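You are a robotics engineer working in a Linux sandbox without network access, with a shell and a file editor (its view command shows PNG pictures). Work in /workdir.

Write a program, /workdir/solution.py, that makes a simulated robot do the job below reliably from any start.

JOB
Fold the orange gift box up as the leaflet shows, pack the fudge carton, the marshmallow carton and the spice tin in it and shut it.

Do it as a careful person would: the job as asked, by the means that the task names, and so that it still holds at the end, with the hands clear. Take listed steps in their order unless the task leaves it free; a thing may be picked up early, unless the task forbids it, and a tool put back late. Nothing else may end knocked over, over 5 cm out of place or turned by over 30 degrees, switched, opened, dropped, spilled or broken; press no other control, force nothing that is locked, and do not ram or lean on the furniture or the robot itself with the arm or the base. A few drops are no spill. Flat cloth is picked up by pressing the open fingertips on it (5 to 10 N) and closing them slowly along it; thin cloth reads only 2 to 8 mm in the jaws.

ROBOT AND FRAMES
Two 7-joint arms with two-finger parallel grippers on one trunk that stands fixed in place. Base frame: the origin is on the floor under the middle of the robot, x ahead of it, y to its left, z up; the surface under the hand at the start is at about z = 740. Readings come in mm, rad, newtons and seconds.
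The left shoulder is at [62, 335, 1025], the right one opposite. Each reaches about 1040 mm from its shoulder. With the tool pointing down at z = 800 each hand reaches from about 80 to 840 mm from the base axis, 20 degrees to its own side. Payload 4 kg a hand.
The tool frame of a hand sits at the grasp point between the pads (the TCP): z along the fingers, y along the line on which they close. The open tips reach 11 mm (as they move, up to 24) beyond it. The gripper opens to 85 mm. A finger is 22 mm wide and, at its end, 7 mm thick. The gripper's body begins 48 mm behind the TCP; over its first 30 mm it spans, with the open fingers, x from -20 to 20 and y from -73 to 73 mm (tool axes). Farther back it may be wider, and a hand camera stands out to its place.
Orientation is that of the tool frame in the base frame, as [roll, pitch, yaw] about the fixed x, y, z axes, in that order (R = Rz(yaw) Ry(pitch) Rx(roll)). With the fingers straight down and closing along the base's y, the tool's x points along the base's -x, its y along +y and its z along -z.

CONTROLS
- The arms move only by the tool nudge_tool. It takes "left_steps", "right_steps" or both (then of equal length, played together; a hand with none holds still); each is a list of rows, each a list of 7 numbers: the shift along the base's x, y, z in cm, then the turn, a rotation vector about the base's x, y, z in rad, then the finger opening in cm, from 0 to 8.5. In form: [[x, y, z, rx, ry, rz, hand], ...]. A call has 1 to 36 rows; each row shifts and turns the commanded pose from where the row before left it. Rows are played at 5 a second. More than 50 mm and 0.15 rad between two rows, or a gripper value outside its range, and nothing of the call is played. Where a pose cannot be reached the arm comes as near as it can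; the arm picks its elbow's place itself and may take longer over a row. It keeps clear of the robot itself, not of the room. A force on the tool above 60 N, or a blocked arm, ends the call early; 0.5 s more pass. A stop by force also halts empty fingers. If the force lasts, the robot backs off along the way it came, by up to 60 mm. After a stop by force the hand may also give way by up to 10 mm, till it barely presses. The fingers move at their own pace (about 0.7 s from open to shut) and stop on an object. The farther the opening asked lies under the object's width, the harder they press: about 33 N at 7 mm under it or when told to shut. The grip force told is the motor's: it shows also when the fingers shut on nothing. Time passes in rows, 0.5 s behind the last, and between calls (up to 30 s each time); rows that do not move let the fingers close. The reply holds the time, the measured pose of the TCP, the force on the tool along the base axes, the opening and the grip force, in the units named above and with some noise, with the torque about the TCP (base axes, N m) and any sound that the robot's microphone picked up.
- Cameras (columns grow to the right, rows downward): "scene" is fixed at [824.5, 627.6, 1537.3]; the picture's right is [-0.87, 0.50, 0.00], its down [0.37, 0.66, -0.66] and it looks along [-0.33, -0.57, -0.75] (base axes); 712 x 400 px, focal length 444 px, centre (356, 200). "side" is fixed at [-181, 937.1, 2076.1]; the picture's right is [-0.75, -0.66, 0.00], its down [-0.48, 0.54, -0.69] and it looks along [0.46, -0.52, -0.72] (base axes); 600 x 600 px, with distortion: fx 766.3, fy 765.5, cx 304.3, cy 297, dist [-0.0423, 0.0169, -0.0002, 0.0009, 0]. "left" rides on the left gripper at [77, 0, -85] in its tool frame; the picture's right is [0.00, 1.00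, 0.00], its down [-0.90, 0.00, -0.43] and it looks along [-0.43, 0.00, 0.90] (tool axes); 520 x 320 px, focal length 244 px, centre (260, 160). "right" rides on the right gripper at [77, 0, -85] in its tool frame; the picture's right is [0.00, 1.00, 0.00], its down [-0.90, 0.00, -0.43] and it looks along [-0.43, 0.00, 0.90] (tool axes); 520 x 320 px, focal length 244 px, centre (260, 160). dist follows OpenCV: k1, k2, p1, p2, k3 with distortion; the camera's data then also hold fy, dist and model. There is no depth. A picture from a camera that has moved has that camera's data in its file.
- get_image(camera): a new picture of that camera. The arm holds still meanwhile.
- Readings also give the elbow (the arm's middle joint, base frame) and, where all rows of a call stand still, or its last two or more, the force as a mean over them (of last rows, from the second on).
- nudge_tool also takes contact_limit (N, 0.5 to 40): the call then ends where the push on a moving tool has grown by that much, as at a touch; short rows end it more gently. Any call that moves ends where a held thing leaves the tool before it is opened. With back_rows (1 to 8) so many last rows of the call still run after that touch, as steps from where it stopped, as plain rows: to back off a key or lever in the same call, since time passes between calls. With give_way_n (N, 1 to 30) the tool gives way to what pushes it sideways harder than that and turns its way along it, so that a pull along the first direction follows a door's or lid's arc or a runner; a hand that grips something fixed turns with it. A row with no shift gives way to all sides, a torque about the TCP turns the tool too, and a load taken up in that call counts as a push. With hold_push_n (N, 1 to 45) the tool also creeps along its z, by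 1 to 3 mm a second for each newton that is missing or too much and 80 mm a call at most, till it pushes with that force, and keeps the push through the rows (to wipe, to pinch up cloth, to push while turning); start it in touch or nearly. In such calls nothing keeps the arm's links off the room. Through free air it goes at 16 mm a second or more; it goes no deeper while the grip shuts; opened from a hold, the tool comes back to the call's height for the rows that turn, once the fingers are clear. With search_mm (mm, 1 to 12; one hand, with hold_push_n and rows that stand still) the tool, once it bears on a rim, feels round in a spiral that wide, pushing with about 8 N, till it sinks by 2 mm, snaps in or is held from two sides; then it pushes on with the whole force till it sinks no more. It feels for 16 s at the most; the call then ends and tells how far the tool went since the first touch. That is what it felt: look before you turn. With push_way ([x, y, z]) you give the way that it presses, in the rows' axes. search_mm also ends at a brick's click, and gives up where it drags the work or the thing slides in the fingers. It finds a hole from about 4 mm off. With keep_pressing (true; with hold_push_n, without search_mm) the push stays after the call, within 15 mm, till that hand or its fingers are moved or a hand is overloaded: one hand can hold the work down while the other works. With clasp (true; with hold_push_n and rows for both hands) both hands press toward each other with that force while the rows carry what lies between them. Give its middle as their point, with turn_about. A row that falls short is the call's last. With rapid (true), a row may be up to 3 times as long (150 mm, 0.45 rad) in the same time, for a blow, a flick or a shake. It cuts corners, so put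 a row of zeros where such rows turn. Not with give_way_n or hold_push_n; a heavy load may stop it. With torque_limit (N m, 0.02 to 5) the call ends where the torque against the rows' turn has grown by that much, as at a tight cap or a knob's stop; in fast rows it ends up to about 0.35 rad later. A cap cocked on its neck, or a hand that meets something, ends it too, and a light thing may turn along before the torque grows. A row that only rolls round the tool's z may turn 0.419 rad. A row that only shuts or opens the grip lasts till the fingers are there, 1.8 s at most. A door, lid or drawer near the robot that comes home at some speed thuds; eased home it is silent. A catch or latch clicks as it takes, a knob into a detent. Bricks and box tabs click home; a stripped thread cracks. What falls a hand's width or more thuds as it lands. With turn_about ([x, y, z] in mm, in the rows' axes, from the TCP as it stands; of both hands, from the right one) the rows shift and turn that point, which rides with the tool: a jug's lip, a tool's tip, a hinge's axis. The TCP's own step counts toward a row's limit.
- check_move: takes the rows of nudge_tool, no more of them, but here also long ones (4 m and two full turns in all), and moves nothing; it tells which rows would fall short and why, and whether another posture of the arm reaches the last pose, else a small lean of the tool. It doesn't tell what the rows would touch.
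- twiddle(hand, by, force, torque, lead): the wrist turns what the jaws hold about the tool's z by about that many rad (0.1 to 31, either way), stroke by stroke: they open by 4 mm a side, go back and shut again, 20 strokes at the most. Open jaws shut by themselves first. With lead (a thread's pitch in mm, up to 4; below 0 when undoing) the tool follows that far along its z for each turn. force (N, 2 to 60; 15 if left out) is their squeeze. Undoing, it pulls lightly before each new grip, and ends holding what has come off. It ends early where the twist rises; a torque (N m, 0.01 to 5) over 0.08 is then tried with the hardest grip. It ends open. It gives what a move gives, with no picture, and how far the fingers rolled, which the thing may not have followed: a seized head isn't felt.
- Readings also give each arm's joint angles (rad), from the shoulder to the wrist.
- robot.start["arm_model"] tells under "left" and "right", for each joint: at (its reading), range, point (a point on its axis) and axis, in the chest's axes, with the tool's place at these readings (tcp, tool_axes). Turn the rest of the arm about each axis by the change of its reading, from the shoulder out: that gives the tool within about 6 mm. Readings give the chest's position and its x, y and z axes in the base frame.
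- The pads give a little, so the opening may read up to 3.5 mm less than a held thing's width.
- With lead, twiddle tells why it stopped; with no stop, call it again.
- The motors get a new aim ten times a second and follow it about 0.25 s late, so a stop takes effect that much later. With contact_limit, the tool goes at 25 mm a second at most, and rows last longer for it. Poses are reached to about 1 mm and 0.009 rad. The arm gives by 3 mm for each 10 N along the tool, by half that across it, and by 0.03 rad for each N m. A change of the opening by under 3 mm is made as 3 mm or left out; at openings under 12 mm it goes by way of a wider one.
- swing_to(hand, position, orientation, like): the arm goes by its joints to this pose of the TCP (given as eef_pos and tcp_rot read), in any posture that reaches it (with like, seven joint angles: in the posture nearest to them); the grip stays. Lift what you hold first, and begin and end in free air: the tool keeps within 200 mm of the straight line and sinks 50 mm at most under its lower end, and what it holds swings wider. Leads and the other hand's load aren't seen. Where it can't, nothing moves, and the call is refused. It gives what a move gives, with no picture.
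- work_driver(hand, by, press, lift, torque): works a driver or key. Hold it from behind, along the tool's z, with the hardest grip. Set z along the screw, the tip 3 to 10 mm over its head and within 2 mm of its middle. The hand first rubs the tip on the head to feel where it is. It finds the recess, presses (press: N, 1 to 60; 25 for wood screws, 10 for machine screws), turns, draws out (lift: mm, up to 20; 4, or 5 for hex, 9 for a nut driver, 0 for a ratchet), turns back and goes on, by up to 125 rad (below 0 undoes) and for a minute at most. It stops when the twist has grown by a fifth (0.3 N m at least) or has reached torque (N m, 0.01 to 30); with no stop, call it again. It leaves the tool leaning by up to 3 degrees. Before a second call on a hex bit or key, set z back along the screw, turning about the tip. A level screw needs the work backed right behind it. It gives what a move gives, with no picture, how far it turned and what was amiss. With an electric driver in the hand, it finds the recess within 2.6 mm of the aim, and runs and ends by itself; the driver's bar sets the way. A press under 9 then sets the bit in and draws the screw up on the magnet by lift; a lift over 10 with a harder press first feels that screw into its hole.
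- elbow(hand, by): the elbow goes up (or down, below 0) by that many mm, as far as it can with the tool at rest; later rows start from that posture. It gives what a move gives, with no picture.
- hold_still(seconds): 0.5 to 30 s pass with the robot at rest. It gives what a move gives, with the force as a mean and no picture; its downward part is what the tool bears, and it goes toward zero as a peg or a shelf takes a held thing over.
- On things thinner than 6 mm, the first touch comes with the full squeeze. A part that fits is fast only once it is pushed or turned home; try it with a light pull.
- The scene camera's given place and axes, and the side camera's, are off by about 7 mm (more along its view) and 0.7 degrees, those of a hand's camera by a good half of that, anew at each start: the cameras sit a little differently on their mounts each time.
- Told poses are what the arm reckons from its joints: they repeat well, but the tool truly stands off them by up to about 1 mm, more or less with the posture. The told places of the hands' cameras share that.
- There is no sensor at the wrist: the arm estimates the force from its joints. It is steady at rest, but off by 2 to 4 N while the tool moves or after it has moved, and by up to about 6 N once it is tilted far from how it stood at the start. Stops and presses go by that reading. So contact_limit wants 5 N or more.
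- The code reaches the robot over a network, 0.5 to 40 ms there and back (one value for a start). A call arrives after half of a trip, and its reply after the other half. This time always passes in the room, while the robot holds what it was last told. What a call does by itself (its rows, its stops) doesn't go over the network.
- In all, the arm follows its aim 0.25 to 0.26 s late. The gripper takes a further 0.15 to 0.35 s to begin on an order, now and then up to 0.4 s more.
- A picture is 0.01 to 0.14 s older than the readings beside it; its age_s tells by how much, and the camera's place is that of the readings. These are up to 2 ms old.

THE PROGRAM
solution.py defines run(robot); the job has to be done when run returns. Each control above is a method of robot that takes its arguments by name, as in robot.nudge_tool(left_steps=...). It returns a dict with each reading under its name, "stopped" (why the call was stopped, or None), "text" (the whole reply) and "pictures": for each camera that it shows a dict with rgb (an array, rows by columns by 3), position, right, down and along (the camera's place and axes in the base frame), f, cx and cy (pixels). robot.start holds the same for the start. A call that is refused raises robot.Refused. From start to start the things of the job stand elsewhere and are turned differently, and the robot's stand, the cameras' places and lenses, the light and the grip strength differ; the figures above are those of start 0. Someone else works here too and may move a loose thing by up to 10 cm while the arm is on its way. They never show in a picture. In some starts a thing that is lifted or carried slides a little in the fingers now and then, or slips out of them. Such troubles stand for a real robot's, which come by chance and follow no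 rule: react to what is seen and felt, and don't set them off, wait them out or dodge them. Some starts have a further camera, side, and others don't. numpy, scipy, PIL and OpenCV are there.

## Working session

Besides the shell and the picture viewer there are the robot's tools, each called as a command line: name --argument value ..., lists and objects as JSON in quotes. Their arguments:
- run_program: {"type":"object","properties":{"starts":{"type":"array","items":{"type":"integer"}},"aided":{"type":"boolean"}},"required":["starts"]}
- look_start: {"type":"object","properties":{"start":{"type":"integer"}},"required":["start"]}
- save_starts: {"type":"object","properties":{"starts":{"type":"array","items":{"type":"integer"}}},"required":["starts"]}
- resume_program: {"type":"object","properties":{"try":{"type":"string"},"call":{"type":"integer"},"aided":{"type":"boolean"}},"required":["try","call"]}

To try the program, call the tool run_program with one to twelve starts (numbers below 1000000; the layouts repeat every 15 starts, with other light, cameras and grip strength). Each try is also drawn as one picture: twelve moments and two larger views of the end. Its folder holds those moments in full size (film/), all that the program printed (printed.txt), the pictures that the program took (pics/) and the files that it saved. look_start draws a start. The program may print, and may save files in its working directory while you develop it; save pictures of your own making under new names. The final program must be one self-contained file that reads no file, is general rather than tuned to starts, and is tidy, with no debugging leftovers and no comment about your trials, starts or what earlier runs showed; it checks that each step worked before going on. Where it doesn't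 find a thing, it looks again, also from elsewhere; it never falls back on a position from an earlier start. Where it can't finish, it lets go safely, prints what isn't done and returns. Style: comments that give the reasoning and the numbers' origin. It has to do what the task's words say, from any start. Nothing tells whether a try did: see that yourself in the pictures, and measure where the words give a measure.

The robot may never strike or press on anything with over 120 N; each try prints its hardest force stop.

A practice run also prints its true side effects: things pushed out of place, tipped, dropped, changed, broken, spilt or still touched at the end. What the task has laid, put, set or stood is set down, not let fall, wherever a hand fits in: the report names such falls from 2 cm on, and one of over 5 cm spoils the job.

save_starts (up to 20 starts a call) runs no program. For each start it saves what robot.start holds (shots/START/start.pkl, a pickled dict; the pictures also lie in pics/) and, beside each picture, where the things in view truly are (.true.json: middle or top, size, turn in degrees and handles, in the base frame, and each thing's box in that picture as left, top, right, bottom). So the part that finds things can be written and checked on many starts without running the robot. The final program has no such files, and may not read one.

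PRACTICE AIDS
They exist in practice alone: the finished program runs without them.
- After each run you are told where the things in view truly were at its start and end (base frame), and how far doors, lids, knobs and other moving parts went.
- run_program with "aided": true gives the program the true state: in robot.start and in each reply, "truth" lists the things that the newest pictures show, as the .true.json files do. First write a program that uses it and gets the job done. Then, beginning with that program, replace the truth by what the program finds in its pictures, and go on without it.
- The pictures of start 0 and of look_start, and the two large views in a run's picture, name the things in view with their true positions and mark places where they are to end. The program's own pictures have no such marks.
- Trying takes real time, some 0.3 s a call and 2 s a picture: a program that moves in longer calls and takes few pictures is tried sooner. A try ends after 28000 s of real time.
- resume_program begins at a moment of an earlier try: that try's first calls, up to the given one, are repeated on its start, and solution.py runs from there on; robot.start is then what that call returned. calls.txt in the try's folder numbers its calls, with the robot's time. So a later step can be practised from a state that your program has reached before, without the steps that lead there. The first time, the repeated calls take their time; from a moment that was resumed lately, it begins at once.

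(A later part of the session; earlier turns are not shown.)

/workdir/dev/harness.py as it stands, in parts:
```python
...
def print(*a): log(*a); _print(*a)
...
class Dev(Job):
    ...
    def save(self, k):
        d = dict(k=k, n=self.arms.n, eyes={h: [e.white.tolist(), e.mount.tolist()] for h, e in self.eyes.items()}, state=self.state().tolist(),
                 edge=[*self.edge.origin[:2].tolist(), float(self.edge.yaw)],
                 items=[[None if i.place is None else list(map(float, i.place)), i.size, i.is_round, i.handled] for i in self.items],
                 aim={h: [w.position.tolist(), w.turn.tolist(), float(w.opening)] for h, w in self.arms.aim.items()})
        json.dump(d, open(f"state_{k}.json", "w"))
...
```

View /workdir/runs/061_start100/film.png

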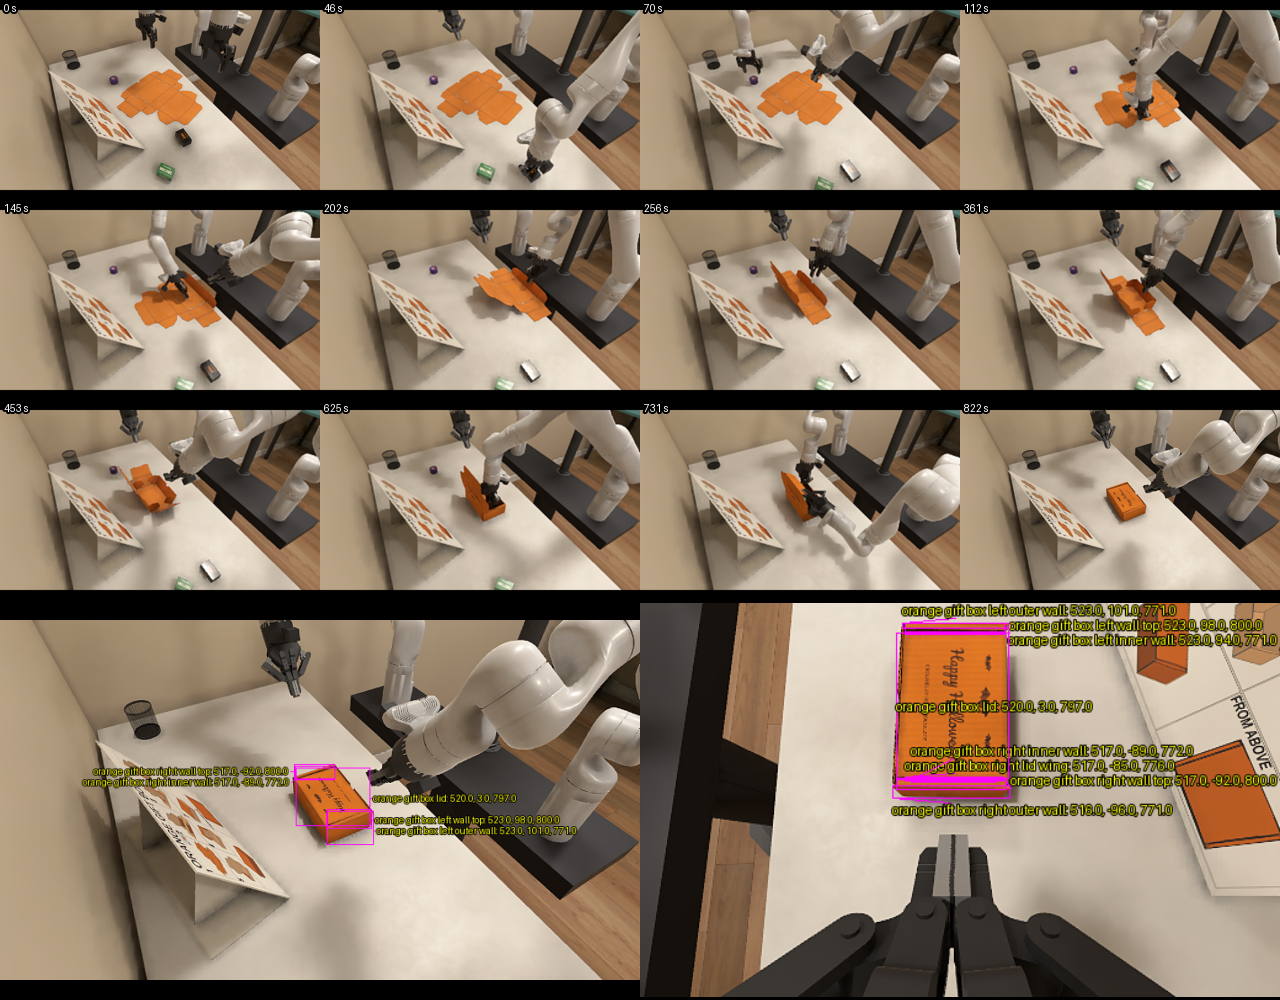

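```bash
cd /workdir && ls runs/061_start100/pics | grep png | tail -30; ls runs/061_start103/pics | grep png | head -50; sed -n 1,140p runs/061_start103/calls.txt | cut -c1-150
```

```text
343_left.png
346_right.png
347_left.png
349_left.png
356_right.png
364_left.png
366_right.png
367_left.png
369_left.png
376_right.png
384_left.png
386_right.png
387_left.png
389_right.png
396_left.png
404_right.png
406_right.png
407_left.png
412_left.png
426_right.png
427_left.png
430_left.png
439_right.png
440_left.png
444_right.png
453_right.png
454_left.png
457_right.png
467_right.png
468_left.png
000_left.png
000_right.png
000_scene.png
000_side.png
005_right.png
006_left.png
009_right.png
010_left.png
012_right.png
013_left.png
016_right.png
017_left.png
020_right.png
032_right.png
033_left.png
036_right.png
037_left.png
044_right.png
045_left.png
048_right.png
049_left.png
057_right.png
058_left.png
064_left.png
076_right.png
077_left.png
081_right.png
089_right.png
090_left.png
094_left.png
108_right.png
109_left.png
113_right.png
121_right.png
122_left.png
126_left.png
142_right.png
143_left.png
145_right.png
146_left.png
148_right.png
149_left.png
154_right.png
161_right.png
162_left.png
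166_left.png
180_right.png
181_left.png
185_right.png
192_right.png
1 1.7 s swing_to
2 18.7 s swing_to
3 20.4 s nudge_tool
4 20.4 s get_image
5 20.5 s get_image
6 25.6 s nudge_tool
7 25.6 s get_image
8 25.6 s get_image
9 28.4 s nudge_tool
10 28.4 s get_image
11 28.4 s get_image
12 36.2 s nudge_tool
13 36.2 s get_image
14 36.3 s get_image
15 42.3 s nudge_tool
16 42.3 s get_image
17 44.0 s nudge_tool
18 46.6 s nudge_tool
19 48.5 s nudge_tool
20 49.4 s nudge_tool
21 51.4 s nudge_tool
22 53.8 s nudge_tool
23 55.1 s nudge_tool
24 56.2 s nudge_tool
25 58.3 s nudge_tool
26 58.3 s get_image
27 58.4 s get_image
28 65.7 s nudge_tool
29 65.7 s get_image
30 65.8 s get_image
31 67.4 s nudge_tool
32 68.9 s nudge_tool
33 70.8 s nudge_tool
34 72.1 s nudge_tool
35 73.9 s nudge_tool
36 73.9 s get_image
37 74.0 s get_image
38 80.5 s nudge_tool
39 80.5 s get_image
40 80.6 s get_image
41 82.2 s nudge_tool
42 83.7 s nudge_tool
43 89.0 s nudge_tool
44 90.4 s nudge_tool
45 92.2 s nudge_tool
46 94.0 s swing_to
47 94.0 s get_image
48 94.1 s get_image
49 97.3 s nudge_tool
50 98.0 s nudge_tool
51 100.9 s swing_to
52 100.9 s get_image
53 104.4 s elbow
54 108.3 s nudge_tool
55 112.0 s nudge_tool
56 116.5 s hold_still
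57 121.2 s nudge_tool
58 122.3 s nudge_tool
59 124.8 s nudge_tool
60 128.4 s swing_to
61 128.4 s get_image
62 128.5 s get_image
63 131.7 s nudge_tool
64 135.4 s nudge_tool
65 135.4 s get_image
66 137.0 s nudge_tool
67 138.3 s nudge_tool
68 139.8 s nudge_tool
69 140.9 s nudge_tool
70 142.0 s nudge_tool
71 145.4 s nudge_tool
72 145.4 s get_image
73 145.5 s get_image
74 149.0 s nudge_tool
75 150.5 s nudge_tool
76 150.5 s get_image
77 153.1 s nudge_tool
78 155.2 s nudge_tool
79 156.5 s nudge_tool
80 158.9 s nudge_tool
81 160.1 s nudge_tool
82 162.6 s nudge_tool
83 167.1 s hold_still
84 171.4 s nudge_tool
85 172.8 s nudge_tool
86 174.7 s nudge_tool
87 176.4 s nudge_tool
88 176.4 s get_image
89 176.4 s get_image
90 179.8 s nudge_tool
91 180.5 s nudge_tool
92 180.5 s get_image
93 182.0 s nudge_tool
94 183.3 s nudge_tool
95 186.2 s nudge_tool
96 187.3 s nudge_tool
97 188.4 s nudge_tool
98 191.0 s nudge_tool
99 191.0 s get_image
100 191.0 s get_image
101 198.2 s nudge_tool
102 198.9 s nudge_tool
103 200.6 s swing_to
104 200.6 s get_image
105 202.9 s nudge_tool
106 205.4 s nudge_tool
107 206.9 s nudge_tool
108 208.1 s nudge_tool
109 209.6 s nudge_tool
110 212.1 s nudge_tool
111 215.3 s nudge_tool
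112 219.8 s hold_still
113 223.3 s nudge_tool
114 224.6 s nudge_tool
115 225.9 s nudge_tool
116 227.2 s nudge_tool
117 227.3 s get_image
118 227.3 s get_image
119 232.8 s nudge_tool
120 232.8 s get_image
121 232.9 s get_image
122 237.8 s nudge_tool
123 237.8 s get_image
124 237.8 s get_image
125 240.3 s nudge_tool
126 242.7 s nudge_tool
127 243.8 s nudge_tool
128 243.8 s get_image
129 245.2 s nudge_tool
130 246.5 s nudge_tool
131 247.6 s nudge_tool
132 248.7 s nudge_tool
133 249.6 s nudge_tool
134 251.6 s nudge_tool
135 251.6 s get_image
136 251.7 s get_image
137 258.9 s nudge_tool
138 259.6 s nudge_tool
139 259.6 s get_image
140 262.0 s nudge_tool
```

```bash
cd /workdir && cat src/g_folder.py
```

```text
# ---------------------------------------------------------------------------------------------
# Folding. Card springs back: a crease comes to rest at about 0.57 of the angle at which it was held
# for some seconds. So each one is folded far over, kept there, and then led back.

BOTH = {RIGHT: None, LEFT: None}
FLAT = np.vstack(box_solid([0] * (3 + len(CREASES)))) - TABLE * Z
MIDDLE = np.vstack(box_solid([0] * (3 + len(CREASES)), DOTS)).mean(0) * (1, 1, 0)   # of the blank's weight
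# Inside corners of the blank's outline in which a shut hand's tip (14 by 22 mm) touches two edges,
# each with a step out of it. Two tips in facing corners hold the blank by its shape alone.
NOTCH, CORNER = np.array([(121, 127, 0), (16, 4, 0)]), np.array([(159.3, 73, 0), (9, 9, 0)])
GRIPS = np.array([pair[::order] for order in (1, -1) for pair in (   # for the right hand and the left
    (NOTCH, NOTCH * (-1, 1, 1)), (NOTCH, -CORNER), (NOTCH * (-1, 1, 1), CORNER * (1, -1, 1)),
    (CORNER, -CORNER), (CORNER * (1, -1, 1), CORNER * (-1, 1, 1)))])
# Creases seen along their length, as (distance from the box's middle, height).
WALL_FOOT, SIDE_FOOT = (HALF_DEPTH, CARD / 2), (SIDE_CREASE, CARD / 2)


def swung(crease, angle, radius, off=0.0):
    """The point so far along a panel that has swung up by angle, and so far off it on its outer side."""
    return np.add(crease, (radius * cos(angle) + off * sin(angle), radius * sin(angle) - off * cos(angle)))


def stretched(hand, way):
    """The same place for shut tips that point straight down, but if it is far, with the hand leaning toward
    its shoulder: each degree gains 5.8 mm. The tips rise by as much as their near edge would dip."""
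    inward = (SHOULDER[hand] - way.position) * (1, 1, 0)
    lean = np.clip((norm(inward) - 685) / 5.8, 0, 10)
    turn = rot(np.cross(Z, inward) / norm(inward), lean) @ way.turn
    return way._replace(position=way.position + tip_length(0) * (way.turn - turn)[:, 2] + 9 * sin(lean) * Z, turn=turn)


class Folder(Porter):
    def risks(self, frame):
        """For each of GRIPS, what speaks against holding the blank so when it lies at frame."""
        outline, tips = frame.world(FLAT), frame.world(GRIPS[:, :, 0] + GRIPS[:, :, 1])
        # It must stay clear of the robot's beam (x = 168), of the leaflet and of the things set aside.
        near_things = (max(0, 190 - outline[:, 0].min()) + max(0, self.edge.local(outline)[:, 1].max() - 440)
                       + sum(max(0, 65 - np.linalg.norm(outline[:, :2] - item.place[:2], axis=1).min()) for item in self.items))
        off_table = self.edge.local(tips)[..., 1].min(1) < 5
        stretch = np.linalg.norm((tips - [SHOULDER[RIGHT], SHOULDER[LEFT]])[..., :2], axis=2).max(1)
        line = tips[:, 1] - tips[:, 0]                                # beyond 70 degrees the arms would cross
        possible = (stretch < 765) & (line[:, 1] > cos(70) * np.linalg.norm(line, axis=1)) & (tips[..., 0].min(1) > 240)
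        return np.where(possible, 10 * near_things + 10 * off_table + (stretch - 680).clip(0) / 5, np.inf)

    def stroke(self, goal):
        """Plans the blank's way to goal in turns of 10 degrees, each at the best of many places, with as few
        changes of grip as can be. Gives the first grip and the frames to go through with it."""
        left = wrap(goal.yaw - self.box.yaw)
        places = [self.edge.world((u, v, 0)) for u in (-90, -45, 0, 45, 90) for v in range(90, 300, 20)]
        stations = [[self.box], *([Frame(*(place - rot(Z, yaw) @ MIDDLE)[:2], yaw) for place in places] for yaw in
                                  self.box.yaw + np.linspace(0, left, 2 + int(abs(left) / 10))), [goal]]
        # Backward from the goal: the cost to go from each frame, with the grip kept and with a change allowed.
        cost, plan = self.risks(goal)[None], []
        for here, there in reversed(list(zip(stations, stations[1:]))):
            travel = np.linalg.norm(np.array([a.world(MIDDLE) for a in here])[:, None] - [b.world(MIDDLE) for b in there], axis=2)
            onward, risk = travel[..., None] / 30 + cost, np.array([self.risks(frame) for frame in here])
            kept = risk + onward.min(1)
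            cost = np.minimum(kept, risk + 60 + kept.min(1, keepdims=True))
            plan.insert(0, (there, onward.argmin(1), kept > cost))
        grip, frames, index = kept[0].argmin(), [self.box], 0
        if np.isinf(kept[0, grip]):
            return None, None
        for there, following, change in plan:
            if change[index, grip] or abs(wrap(there[0].yaw - self.box.yaw)) > 110:   # as far as the wrists roll
                break
            index = following[index, grip]
            frames.append(there[index])
        return dict(zip((RIGHT, LEFT), GRIPS[grip])), frames

    def slide_blank(self, goal):
        """A pad grips the card no better than the table does, so the blank is moved between two tips."""
        def paths(*stations, pace=45):
            return {hand: [stretched(hand, frame.pose(hand, (corner + out * step) * (hand, 1, 1) + z * Z,
                                                      attitude(cameras[hand]), pace=pace))
                           for frame, out, z in stations] for hand, (corner, step) in pins.items()}

        pins, frames = self.stroke(goal)
        if not pins:
            return self.drag_blank()
        heading = frames[0].yaw + wrap(frames[-1].yaw - frames[0].yaw) / 2 + 90
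        cameras = {hand: 0 if abs(wrap(hand * heading - 30)) < 90 else 180 for hand in NAME}
        self.arms.move(paths((self.box, 1, 75)))
        if not self.locate([self.view(hand) for hand in NAME]) or self.box.gap(frames[0]) > 12:
            return None
        # Tips that don't bear on the table ride up on the card; but one that has to come over its edge must clear it.
        over_edge = min(self.edge.local(frame.world(corner))[1] for frame in frames for corner, _ in pins.values()) < 8
        z = 0.6 if over_edge else -1.3
        self.arms.move(paths((self.box, 1, 12)))
        self.arms.move(paths((self.box, 1, z), (self.box, 0.4, z), (self.box, 0, z), pace=7))
        self.arms.move(paths(*((frame, 0, z) for frame in frames[1:]), pace=20))
        self.box = frames[-1]
        return self.arms.move(paths((self.box, 0.5, z + 1), (self.box, 0.8, 15), (self.box, 1, 60)))

    def drag_blank(self):
        """Where no two corners can be reached, pressed tips still take the blank part of their way."""
        middle = Frame(*self.box.world(MIDDLE)[:2])
        hand = RIGHT if middle.origin[1] < 0 else LEFT
        way_home = self.edge.world((0, max(110, 520 - self.edge.origin[0]), 0)) - middle.origin
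        down = middle.pose(hand, (0, 0, -2), attitude(0, 10, 25), pace=5)
        dragged = shifted(down, way_home * min(1, 120 / norm(way_home)), pace=15)
        self.arms.go(hand, backed(down, 80), backed(down, 15), down, dragged, backed(dragged, 80))

    def line_up(self):
        """Lays the blank square to the table's edge, with half of its front wall beyond it."""
        goal = self.edge.moved(v=90)
        for _ in range(7):
            if self.lies_at(goal, 6, 3):
                return
            self.slide_blank(goal)
            self.look(BOTH)
        raise Trouble("the blank could not be laid at the table's edge")

    def shift(self, goal, depth, turn):
        """Slides the box by its raised front wall until it lies within these limits of goal."""
        for _ in range(5):
            if self.angles["floor"] > 8:                              # the lid outweighs the rest until it is well up
                self.hold_floor(LEFT, 90)
                self.lift_off(LEFT)
                self.angles["floor"] = 0
                self.look(BOTH, ["floor", "back"])
                continue
            if self.lies_at(goal, depth, turn):
                return
            wall = self.angles["front"]
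            out, z = swung(WALL_FOOT, wall, 34)

            def at(frame, opening, back=0, pace=45):
                way = frame.pose(LEFT, (0, -out, z), attitude(90, 0, 90 - wall))
                return backed(way, back, pace)._replace(opening=opening)

            self.arms.go(LEFT, at(self.box, 36, 100), at(self.box, 36, 55))
            planned = self.box
            self.look({RIGHT: 90})
            if self.box.gap(planned) < 12:
                self.arms.go(LEFT, at(self.box, 36, pace=25))
                self.arms.grip(LEFT, 0)
                self.arms.move({LEFT: [at(goal, 0, pace=15)], RIGHT: [self.post(RIGHT, 90, goal)]})
                self.arms.grip(LEFT, 30)
                self.box = goal
            self.arms.go(LEFT, backed(self.arms.aim[LEFT], 90))
            self.look(BOTH)
        raise Trouble("the box could not be slid into place")

    def to_edge(self, u=0):
        """With 42 mm of the floor beyond the edge a finger gets under the side flaps, and the box still lies firmly."""
        self.shift(self.edge.moved(u, 20), 5, 2.5)

    def to_distance(self, x, least, u=0):
        """A hand that leans outward has its wrist right before its shoulder, where it can't come near.
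        So the box goes out to about x, and at least so far behind the edge."""
        self.shift(self.edge.moved(u, np.clip(x - self.edge.origin[0], least, 260)), 15, 5)

    def overhang(self, u):
        """Where the table's edge passes under the box, as v at this u."""
        return -self.edge.local(self.box.world((u, 0, 0)))[1]

    def poise(self, hand, path, camera):
        """Brings the hand that is to hold the box close over it, and the other to its post with its camera
        set for its work. The box is then checked, as it may have been moved while they were on their way."""
        planned = self.box
        self.arms.move({hand: path, -hand: [self.post(-hand, camera)]})
        self.look({-hand: camera})
        if self.box.gap(planned) > 8:
            raise Trouble("the box has been moved")

    def hold_floor(self, hand, camera=None):
        """Presses the floor down with shut tips; 10 mm of the arm's give make about 20 N.
        Without a bearing for its camera, the other hand stays where it is."""
        def at(z, u=25, pace=45):
            return self.box.pose(hand, (u, 0, z), attitude(-90, 15), pace=pace)

        way_in = [self.post(hand, -90), at(110, 55), at(80)]
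        if camera is not None:
            self.poise(hand, way_in, camera)
            way_in = []
        self.arms.go(hand, *way_in, at(16), at(-7, pace=5))

    def lift_off(self, hand):
        self.arms.go(hand, shifted(self.arms.aim[hand], 20 * Z), shifted(self.arms.aim[hand], 110 * Z))

    def front_wall(self):
        """One finger of the open left hand hooks under the overhanging wall and takes it over."""
        def hold(z, pace=45):      # leaning out of the other hand's way
            return self.box.pose(RIGHT, (-21, 14, z), attitude(0, 30, -20), pace=pace)

        def pad(out, z, pace=45):
            return self.box.pose(LEFT, (42, -out, z), attitude(90, 0, lean), 85, -1, pace)

        def hook(angle, pace=45):  # the pad bears on the wall's edge, its tip 12 mm farther down
            out, z = swung(WALL_FOOT, angle, 55.3)
            return pad(out - 12 * sin(lean), z - 12 * cos(lean), pace)

        def push(angle):           # the tip bears on the wall's face
            return pad(*swung(WALL_FOOT, angle, 47, CARD / 2))

        lean = 35
        self.line_up()
        self.poise(RIGHT, [hold(60)], 90)
        self.arms.lower_elbow(LEFT, 150)                              # else the forearm comes in line with the fingers
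        self.arms.move({RIGHT: [hold(40), hold(12), hold(-6, 5)], LEFT: [pad(135, 110), pad(135, 40), pad(130, -12)]})
        self.arms.go(LEFT, hook(0, 6), *map(hook, (8, 16, 25, 35, 45)), *map(push, np.linspace(60, 138, 7)))
        self.arms.wait(4)
        self.arms.go(LEFT, *map(push, (120, 100, 80, 65)), pad(100, 95), self.post(LEFT))
        self.lift_off(RIGHT)

    def lift_back(self):
        """The right hand rocks the box over the table's edge, so that the lid rises and the left hand
        gets under its wing. Lifted by the lid, the card breaks at the back crease, which has the longer lever."""
        def rock(tilt, z, pace=45):
            turn, edge = rot(U, tilt), self.overhang(-40) * V
            return self.box.pose(RIGHT, edge + turn @ ((-40, -4, z) - edge), turn @ attitude(90, 20), 56, pace=pace)

        def beside(u, z, pace=45):
            return self.box.pose(LEFT, (u, 196, z), attitude(90, 62), pace=pace)

        def under(angle, u=82, out=75, off=11):   # the tip leads, so that the knuckles don't bend the wing
            radius = np.interp(angle, (25, 55), (135, 100))           # nearer the lid's own crease, which is to stay straight
            return self.box.pose(LEFT, (u, *swung(WALL_FOOT, angle, radius, off)), rot(Z, np.clip(angle / 3 - 5, 0, 18)) @ attitude(90, out))

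        self.to_edge()
        self.poise(RIGHT, [self.post(RIGHT, 90), rock(0, 85)], 90)
        self.arms.move({RIGHT: [rock(0, 50), rock(0, 14)], LEFT: [beside(175, 90), beside(165, 14)]})
        self.arms.go(RIGHT, rock(0, 0, 5), rock(7, 0), rock(14, 0))
        self.arms.go(LEFT, beside(100, 14, 20))
        self.arms.go(RIGHT, rock(7, -2), rock(0, -5), rock(-2, -7))
        self.arms.go(LEFT, under(15, 97, 62, 10), under(25, 90, 70, 12), *map(under, (35, 45, 55, 65, 75, 84)))
        self.arms.wait(4)
        self.arms.go(LEFT, *map(under, (70, 55, 40)), under(35, 200, 70), self.box.pose(LEFT, (230, 150, 150), attitude(45, 35)))
        self.arms.go(RIGHT, rock(0, 6, 6), rock(0, 16)._replace(opening=30), rock(0, 110)._replace(opening=30))

    def pinched(self, hand, crease, spot, lean):
        """Waypoints of a hand that holds a flap by its faces and turns with it about a crease at (v, z).
        spot is where the tips are, from the crease, when the flap points straight up."""
        def way(angle, opening=0, back=0):
            turn = rot(U, angle)
            return backed(self.box.pose(hand, (0, *crease) + turn @ spot, turn @ attitude(-90, lean), opening), back)
        return way

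    def back_wall(self):
        """The wall is taken far over by its left ear, while the table holds the floor."""
        self.to_distance(500, 20, 80)
        self.hold_floor(RIGHT, -90)
        way = self.pinched(LEFT, WALL_FOOT, (126, 0, 27), 37)
        first = max(55, self.angles["back"]) - 90                     # any lower, and the hand meets the table
        aside = self.box.axes @ -U
        self.arms.go(LEFT, shifted(way(first, 45), 100 * aside + 80 * Z), shifted(way(first, 45, 20), 40 * aside), way(first, 45))
        self.arms.grip(LEFT, 0)
        self.lift_off(RIGHT)
        self.arms.go(RIGHT, self.box.pose(RIGHT, (210, -20, 170), attitude(-90, 25)))
        self.arms.go(LEFT, *map(way, np.linspace(first, 45, 12)))
        self.arms.wait(4)
        self.arms.go(LEFT, *map(way, np.linspace(45, -12, 7)))
        self.arms.grip(LEFT, 35)
        self.arms.go(LEFT, way(-12, 35, 150))

    def ears(self, hand):
        """Shut tips sweep each ear round until it nearly lies on its wall, so that it rests at a right angle."""
        self.to_distance(470, 20)
        self.hold_floor(-hand, -185)
        turn = attitude(-185, 40)
        for end, wall in ((-1, self.angles["front"]), (1, self.angles["back"])):
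            def at(angle, radius=41):
                # The tip's middle keeps off the card by half the tip's size across it.
                off = CARD / 2 + 11 * abs(cos(angle)) + 5 * abs(sin(angle))
                u, v = swung((EAR_CREASE, -HALF_DEPTH - 24 * cos(wall) / sin(wall)), angle, radius, off)
                return self.box.pose(hand, (u, -end * v, 24), turn)

            self.arms.go(hand, self.box.pose(hand, (185, end * 80, 34), turn), at(-12, 70), at(-12), *map(at, np.linspace(0, 162, 10)))
            self.arms.wait(3)
            self.arms.go(hand, *map(at, (145, 128, 110, 92, 75)), self.box.pose(hand, (180, end * 20, 34), turn))
        self.arms.go(hand, self.box.pose(hand, (200, 0, 130), turn))
        self.lift_off(-hand)

    def roller(self, hand, near=0):
        """Three ways to place the hand that works a side flap, leaning outward: by (u, z) of its inner, upper
        tip, by where that tip is under the straight flap, and by (u, z) of both tips."""
        def at(tip, lean, opening=0, v=0):
            return self.box.pose(hand, (tip[0], v, tip[1]), attitude(180, lean, near), opening, 1)

        def flap(angle, radius, lean, opening=0, v=0):
            return at(swung(SIDE_FOOT, angle, radius, 9), lean, opening, v)

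        def tips(inner, outer, v=0):
            across, up = np.subtract(inner, outer)
            return at(inner, math.degrees(math.atan2(up, -across)), math.hypot(across, up), v)

        return at, flap, tips

    def outer_wall(self, hand):
        """A finger hooks under the side flap where it overhangs, and stands it up to break its first crease."""
        self.to_edge(-40)
        self.hold_floor(-hand, -180)
        at, flap, tips = self.roller(hand, near=-15)                  # leaning back keeps the wrist off the shoulder
        upright, v = tips((110, 93), (130, 52)), self.overhang(hand * 210) - 26
        self.arms.go(hand, at((250, 110), 50, 0, v), at((250, 40), 55, 0, v), at((245, -27), 55, 0, v), at((204, -27), 55, 0, v),
                     flap(-8, 105, 55, 0, v), flap(5, 104, 55, 0, v), flap(20, 102, 55, 0, v), flap(35, 100, 57, 0, -20),
                     flap(50, 97, 58, 20, -5), flap(65, 95, 60, 40), upright, tips((90, 91), (112, 51)))
        self.arms.wait(1.5)
        self.arms.go(hand, upright, flap(65, 95, 60, 40), flap(50, 95, 60, 20), flap(38, 100, 57), flap(36, 150, 55), at((230, 150), 35))
        self.lift_off(-hand)

    def pinch_wall(self, hand, v, z, camera):
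        """Holds the box by a finished side wall. The hand leans to the front, or its back would push the lid."""
        def at(z, pace=45):
            return self.box.pose(hand, (95, v, z), attitude(180, 0, 10), 10, pace=pace)._replace(opening=36)

        self.poise(hand, [self.post(hand, 175), at(100)], camera)
        self.arms.go(hand, at(z, 25))
        self.arms.grip(hand, 0)

    def unpinch(self, hand):
        self.arms.grip(hand, 32)
        self.arms.go(hand, shifted(self.arms.aim[hand], 100 * Z))

    def inner_wall(self, hand):
        """The outer finger stands the wall up, the inner one rolls the flap over the ears and down,
        and both pinch the double wall. The other hand holds the box by its side."""
        def on_ears(z, opening=85, pace=45):
            return self.box.pose(-hand, (96, 0, z), attitude(90), opening, pace=pace)

        # The box goes to the other side, as this elbow will stick out; farther on the right, where a wall stands.
        self.to_distance(550, 80, -210 if hand == RIGHT else 80)
        second = self.angles["inner", -hand] > 60
        if second:
            self.pinch_wall(-hand, 12, 18, 175)
        else:
            self.poise(-hand, [self.post(-hand, 90), on_ears(95)], 175)
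            self.arms.go(-hand, on_ears(70), on_ears(53, pace=4))
        at, flap, tips = self.roller(hand)
        rise = [at((230, 150), 35), flap(36, 140, 55), flap(33, 102, 60), flap(50, 100, 60, 20), flap(65, 97, 62, 40),
                tips((110, 93), (130, 52)), tips((99, 92), (120, 51))]
        roll = [tips((90, 91), (112, 51)), tips((78, 87), (102, 50)), tips((68, 78), (100, 50)), tips((64, 68), (100, 50)),
                tips((62, 60), (100, 50)), tips((62, 52), (100, 48), 3), tips((63, 43), (100, 43), 6),
                tips((66, 32), (100, 32), 10), tips((68, 22), (100, 22), 12), tips((69, 13), (100, 13), 12)]
        self.arms.lower_elbow(hand, 100)                              # it has to be out for the wrist to roll this far
        self.arms.go(hand, *rise)
        if not second:
            # Front and back wall still lean out, and the fold would jam on their raised ears. Fingers that press
            # the far ears down, closing as their corners come inward, draw both walls upright. Done any
            # sooner, this would bring the lid's flap into the wall's way.
            self.arms.go(-hand, on_ears(49, 74), on_ears(44, 62), on_ears(37, 48))
        self.arms.go(hand, *roll)
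        rolled = norm(self.arms.measured(hand).position - roll[-1].position) < 8
        if not rolled:
            self.arms.go(hand, *reversed(rise + roll))
        if second:
            self.unpinch(-hand)
        else:
            self.lift_off(-hand)
        if not rolled:
            raise Trouble("the fold has jammed")
        self.set_tabs(hand)

    def set_tabs(self, hand):
        """While this hand pinches the double wall, the other one leans in from the inside and presses its top
        with 40 N. Pinched, the tabs stand just beyond their slots; they drop in as the pinch eases."""
        def on_top(u, z, pace=45):
            return self.box.pose(-hand, (-u, min(-33, pinch[1] - 42), z), attitude(180, 55), pace=pace)

        def clicked():
            return self.arms.clicks > clicks

        clicks = self.arms.clicks
        self.arms.adopt(hand)
        if self.arms.grip(hand, 0) < CARD:
            raise Trouble("the wall is not between the fingers")
        folded = {("outer", hand): 90, ("top", hand): 80, ("inner", hand): 98, "front": 86, "back": 86}
        self.angles.update(folded)
        self.look({-hand: -180}, folded)
        # The top is only 10 mm wide, and the fingers that pinch it tell its place better than a picture.
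        pinch = self.box.local(self.arms.measured(hand).position)
        self.box = self.box.moved(pinch[0] - hand * (SIDE_CREASE - 3.4))
        self.arms.go(-hand, on_top(-60, 120), on_top(50, 95))
        for u in (94.5, 93, 96.5):
            self.arms.go(-hand, on_top(u + 1.5, 80), on_top(u, 56, 4), on_top(u - 1.7, 41, 2.5))
            for opening in (13, 17, 0):
                if not clicked():
                    self.arms.grip(hand, opening)
            self.arms.go(-hand, on_top(u + 1.5, 68, 8), on_top(u + 1.5, 80))
            if clicked():
                break
        self.arms.go(-hand, on_top(0, 120), self.post(-hand))
        if clicked():
            return self.unpinch(hand)
        self.hold_floor(-hand)     # a loose flap wedges itself between the fingers, and they would lift the box
        self.unpinch(hand)
        self.lift_off(-hand)
        raise Trouble("the tabs did not click")

    def tuck(self):
        """The left hand takes the flap at the top of the upright lid by its faces and bends it forward."""
        self.to_distance(520, 75)
        self.pinch_wall(RIGHT, -35, 38, -90)
        way = self.pinched(LEFT, self.on_lid(TUCK_CREASE - LID_CREASE), (52, 0, 22), 70)
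        first = self.angles["back"] + self.angles["lid"] + self.angles["tuck"] - 90
        self.arms.go(LEFT, way(first, 45, 130), way(first, 45, 60), way(first, 45))
        self.arms.grip(LEFT, 0)
        self.arms.go(LEFT, *map(way, np.linspace(first, 122, 16)))
        self.arms.wait(4)
        self.arms.go(LEFT, *map(way, np.linspace(122, 72, 7)))
        self.arms.grip(LEFT, 35)
        self.arms.go(LEFT, way(72, 35, 130))
        self.unpinch(RIGHT)

    def on_lid(self, distance):
        """(v, z) of the lid so far from its crease."""
        crease = swung(WALL_FOOT, self.angles["back"], LID_CREASE - HALF_DEPTH)
        return swung(crease, self.angles["back"] + self.angles["lid"], distance)

    def wing(self, hand):
        """Like an ear, but the lid gives way to the push, so the tips lead by up to 12 mm."""
        self.pinch_wall(-hand, -35, 38, 0)
        crease, turn = self.on_lid(72)[0], attitude(0, 75)

        def at(angle):
            u, v = swung((WING_CREASE, -crease), angle, 39, CARD / 2 + 11 * abs(cos(angle)) + 2 * abs(sin(angle)))
            lead = 12 * sin(np.clip(2 * angle, 0, 180)) - 9 * max(0, angle - 90) / 68
            return self.box.pose(hand, (u, -v - lead, 132), turn)

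        self.arms.go(hand, self.box.pose(hand, (200, crease - 10, 150), turn), self.box.pose(hand, (190, crease + 25, 135), turn),
                     *map(at, (*range(-15, 91, 15), *np.linspace(105, 158, 5))))
        self.arms.wait(3)
        self.arms.go(hand, *map(at, (140, 120, 100, 80)), self.box.pose(hand, (170, 10, 135), turn))
        self.unpinch(-hand)

    def shut(self):
        """The open right hand brings the lid forward with its rear finger and curls the tuck flap with
        its front one, so that the flap goes in behind the front wall. The left hand steadies the box."""
        def brace(u, z, pace=45):
            return self.box.pose(LEFT, (u, -25, z), attitude(90, 82), pace=pace)

        def on_lid(angle, distance=93, off=CARD / 2):
            return swung(swung(WALL_FOOT, 90, LID_CREASE - HALF_DEPTH), 90 + angle, distance, off)

        def rear(tip, lean, opening, pace=45):
            return self.box.pose(RIGHT, (0, *tip), attitude(90, 0, lean), opening, 1, pace)

        def both(angle, tuck, radius=32):
            line = on_lid(angle) - swung(on_lid(angle, TUCK_CREASE - LID_CREASE, 0), 90 + angle + tuck, radius, CARD / 2)
            return rear(on_lid(angle), math.degrees(math.atan2(line[1], line[0])), norm(line))

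        self.poise(LEFT, [self.post(LEFT, 90), brace(150, 110), brace(93, 88)], 90)
        self.arms.go(LEFT, brace(93, 62, 5))
        if self.angles["lid"] > 72:                                   # the flap is in already
            self.arms.go(RIGHT, rear((0, 200), 0, 60))
        else:
            self.arms.go(RIGHT, rear((80, 260), 0, 85), rear((80, 160), 0, 85), rear(on_lid(-5), 0, 85),
                         *(rear(on_lid(angle), lean, 85) for angle, lean in ((10, -4), (20, -10), (30, -16), (38, -22), (45, -25))))
            self.arms.grip(RIGHT, 52)   # the front tip is now over the flap's crease, and comes down on its outer face
            self.arms.go(RIGHT, both(46, 66), both(48, 80), both(50, 92), both(53, 104), both(56, 114), both(58, 118),
                         both(62, 118), both(66, 116), both(70, 113, 30), both(74, 110, 28))
        self.arms.go(RIGHT, *(rear(on_lid(angle), lean, 60) for angle, lean in ((75, 12), (79, 0), (84, -8), (88, -10))),
                     rear(on_lid(93), -10, 60, 4))
        self.arms.wait(4)
        self.arms.move({RIGHT: [rear(on_lid(80), -10, 60), rear((0, 200), 0, 60)], LEFT: [brace(93, 92), brace(170, 130)]})
```

```bash
cd /workdir && cat src/h_job.py && python - <<'E'
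from PIL import Image, ImageDraw
import glob,os
def sheet(d,names,out,cols=3):
    ims=[Image.open(f'{d}/{n}').convert('RGB') for n in names]
    w,h=520,320
    rows=(len(ims)+cols-1)//cols
    S=Image.new('RGB',(w*cols,h*rows))
    for i,(im,n) in enumerate(zip(ims,names)):
        im=im.resize((w,h)); ImageDraw.Draw(im).text((4,4),n,fill=(255,255,0)); S.paste(im,((i%cols)*w,(i//cols)*h))
    S.save(out)
sheet('runs/061_start100/pics',['404_right.png','406_right.png','407_left.png'],'/tmp/s100.png')
n=[os.path.basename(p) for p in sorted(glob.glob('runs/061_start103/pics/*.png')) if 105<=int(os.path.basename(p)[:3])<=215]
print(n)
sheet('runs/061_start103/pics',n[:20],'/tmp/s103.png',4)
E
```

```text
# ---------------------------------------------------------------------------------------------
# The job: its steps in order, each one checked.

# A step: what it is, how it is done, the angles that its creases should come to, by how much they may
# seem to fall short (they are seen to about 4 degrees), and any other check.
Step = namedtuple("Step", "what action angles slack done", defaults=[{}, 14, lambda: True])


class Job(Folder):
    def steps(self):
        def pack(item, **slot):
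            return Step(f"pack the {item.name}", partial(self.pack, item, **slot),
                        done=lambda: not item.lost and item in self.packed())

        def ears(hand):
            return Step(f"fold in the {NAME[hand]} ears", partial(self.ears, hand), {("front ear", hand): 88, ("back ear", hand): 88})

        def outer_wall(hand):
            return Step(f"raise the {NAME[hand]} outer wall", partial(self.outer_wall, hand), {("outer", hand): 49})

        def inner_wall(hand):      # its narrow top is hard to see, but a loose wall springs back by 40 degrees
            return Step(f"lock the {NAME[hand]} inner wall", partial(self.inner_wall, hand),
                        {("outer", hand): 90, ("top", hand): 91, ("inner", hand): 87}, slack=24)

        def wing(hand):
            return Step(f"fold the lid's {NAME[hand]} flap", partial(self.wing, hand), {("wing", hand): 86})

        fudge, marshmallow, tin = self.items
        return [
            Step("move the things to be packed aside", self.clear_table,
                 done=lambda: all(not item.lost and self.out_of_the_way(item, item.place) for item in self.items)),
            Step("raise the front wall", self.front_wall, {"front": 72}),
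            Step("lift the back wall", self.lift_back, {"back": 42, "floor": 0}),
            Step("raise the back wall", self.back_wall, {"back": 76}),
            ears(RIGHT), ears(LEFT), outer_wall(LEFT), outer_wall(RIGHT), inner_wall(LEFT), inner_wall(RIGHT),
            Step("slide the box to the middle", partial(self.to_distance, 520, 75)),
            # In a row from the left. The hand is too wide to put anything near a side wall, so the finger beside
            # the second carton pushes the first one there, and the tin is held from the front and the back.
            pack(fudge, free_from=-67, lowered_at=-36, goal=(-36, -4), camera=180),
            pack(marshmallow, free_from=-9, lowered_at=22, goal=(2, -4), camera=180),
            pack(tin, free_from=29, lowered_at=55, goal=(52, -12), camera=90),
            Step("fold the tuck flap", self.tuck, {"tuck": 67}), wing(LEFT), wing(RIGHT),
            Step("shut the lid", self.shut, {"lid": 91, "tuck": 89}, slack=5),
        ]

    def let_go(self):
        """Sets down what is carried, frees what is pinched and draws both hands back."""
        def try_to(action, *arguments, **options):
            try:
                action(*arguments, **options)
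            except Trouble as trouble:
                print(f"while letting go: {trouble}")

        if self.load:
            try_to(self.put, self.load.item.place)
        for hand in NAME:
            try_to(self.arms.grip, hand, min(85, self.arms.measured(hand).opening + 20))
            if self.arms.aim[hand].position[2] < TABLE + 230:
                try_to(self.arms.go, hand, backed(self.arms.aim[hand], 90))
                try_to(self.arms.go, hand, shifted(self.arms.aim[hand], max(0, TABLE + 200 - self.arms.aim[hand].position[2]) * Z))
        self.load = None

    def carry_out(self, step):
        for _ in range(4):
            before = dict(self.angles)
            try:
                step.action()
                self.angles.update(step.angles)
            except Trouble as trouble:
                print(f"{step.what}: {trouble}")
                self.let_go()
                self.angles = before
            self.look(BOTH, step.angles)
            if step.done() and all(self.angles[name] > angle - step.slack for name, angle in step.angles.items()):
                return
            print(f"{step.what}: not done yet")
        raise Trouble("four tries have failed")

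    def run(self):
        left = self.steps()
        try:
            self.survey()
            while left:
                self.carry_out(left[0])
                left.pop(0)
        except Trouble as trouble:
            self.let_go()
            print(f"Stopped: {trouble}. Not done: {', '.join(step.what for step in left)}.")
        else:
            print("The box is folded, packed and shut.")


def run(robot):
    Job(robot).run()
['108_right.png', '109_left.png', '113_right.png', '121_right.png', '122_left.png', '126_left.png', '142_right.png', '143_left.png', '145_right.png', '146_left.png', '148_right.png', '149_left.png', '154_right.png', '161_right.png', '162_left.png', '166_left.png', '180_right.png', '181_left.png', '185_right.png', '192_right.png', '193_left.png', '197_left.png', '211_right.png', '212_left.png']
```

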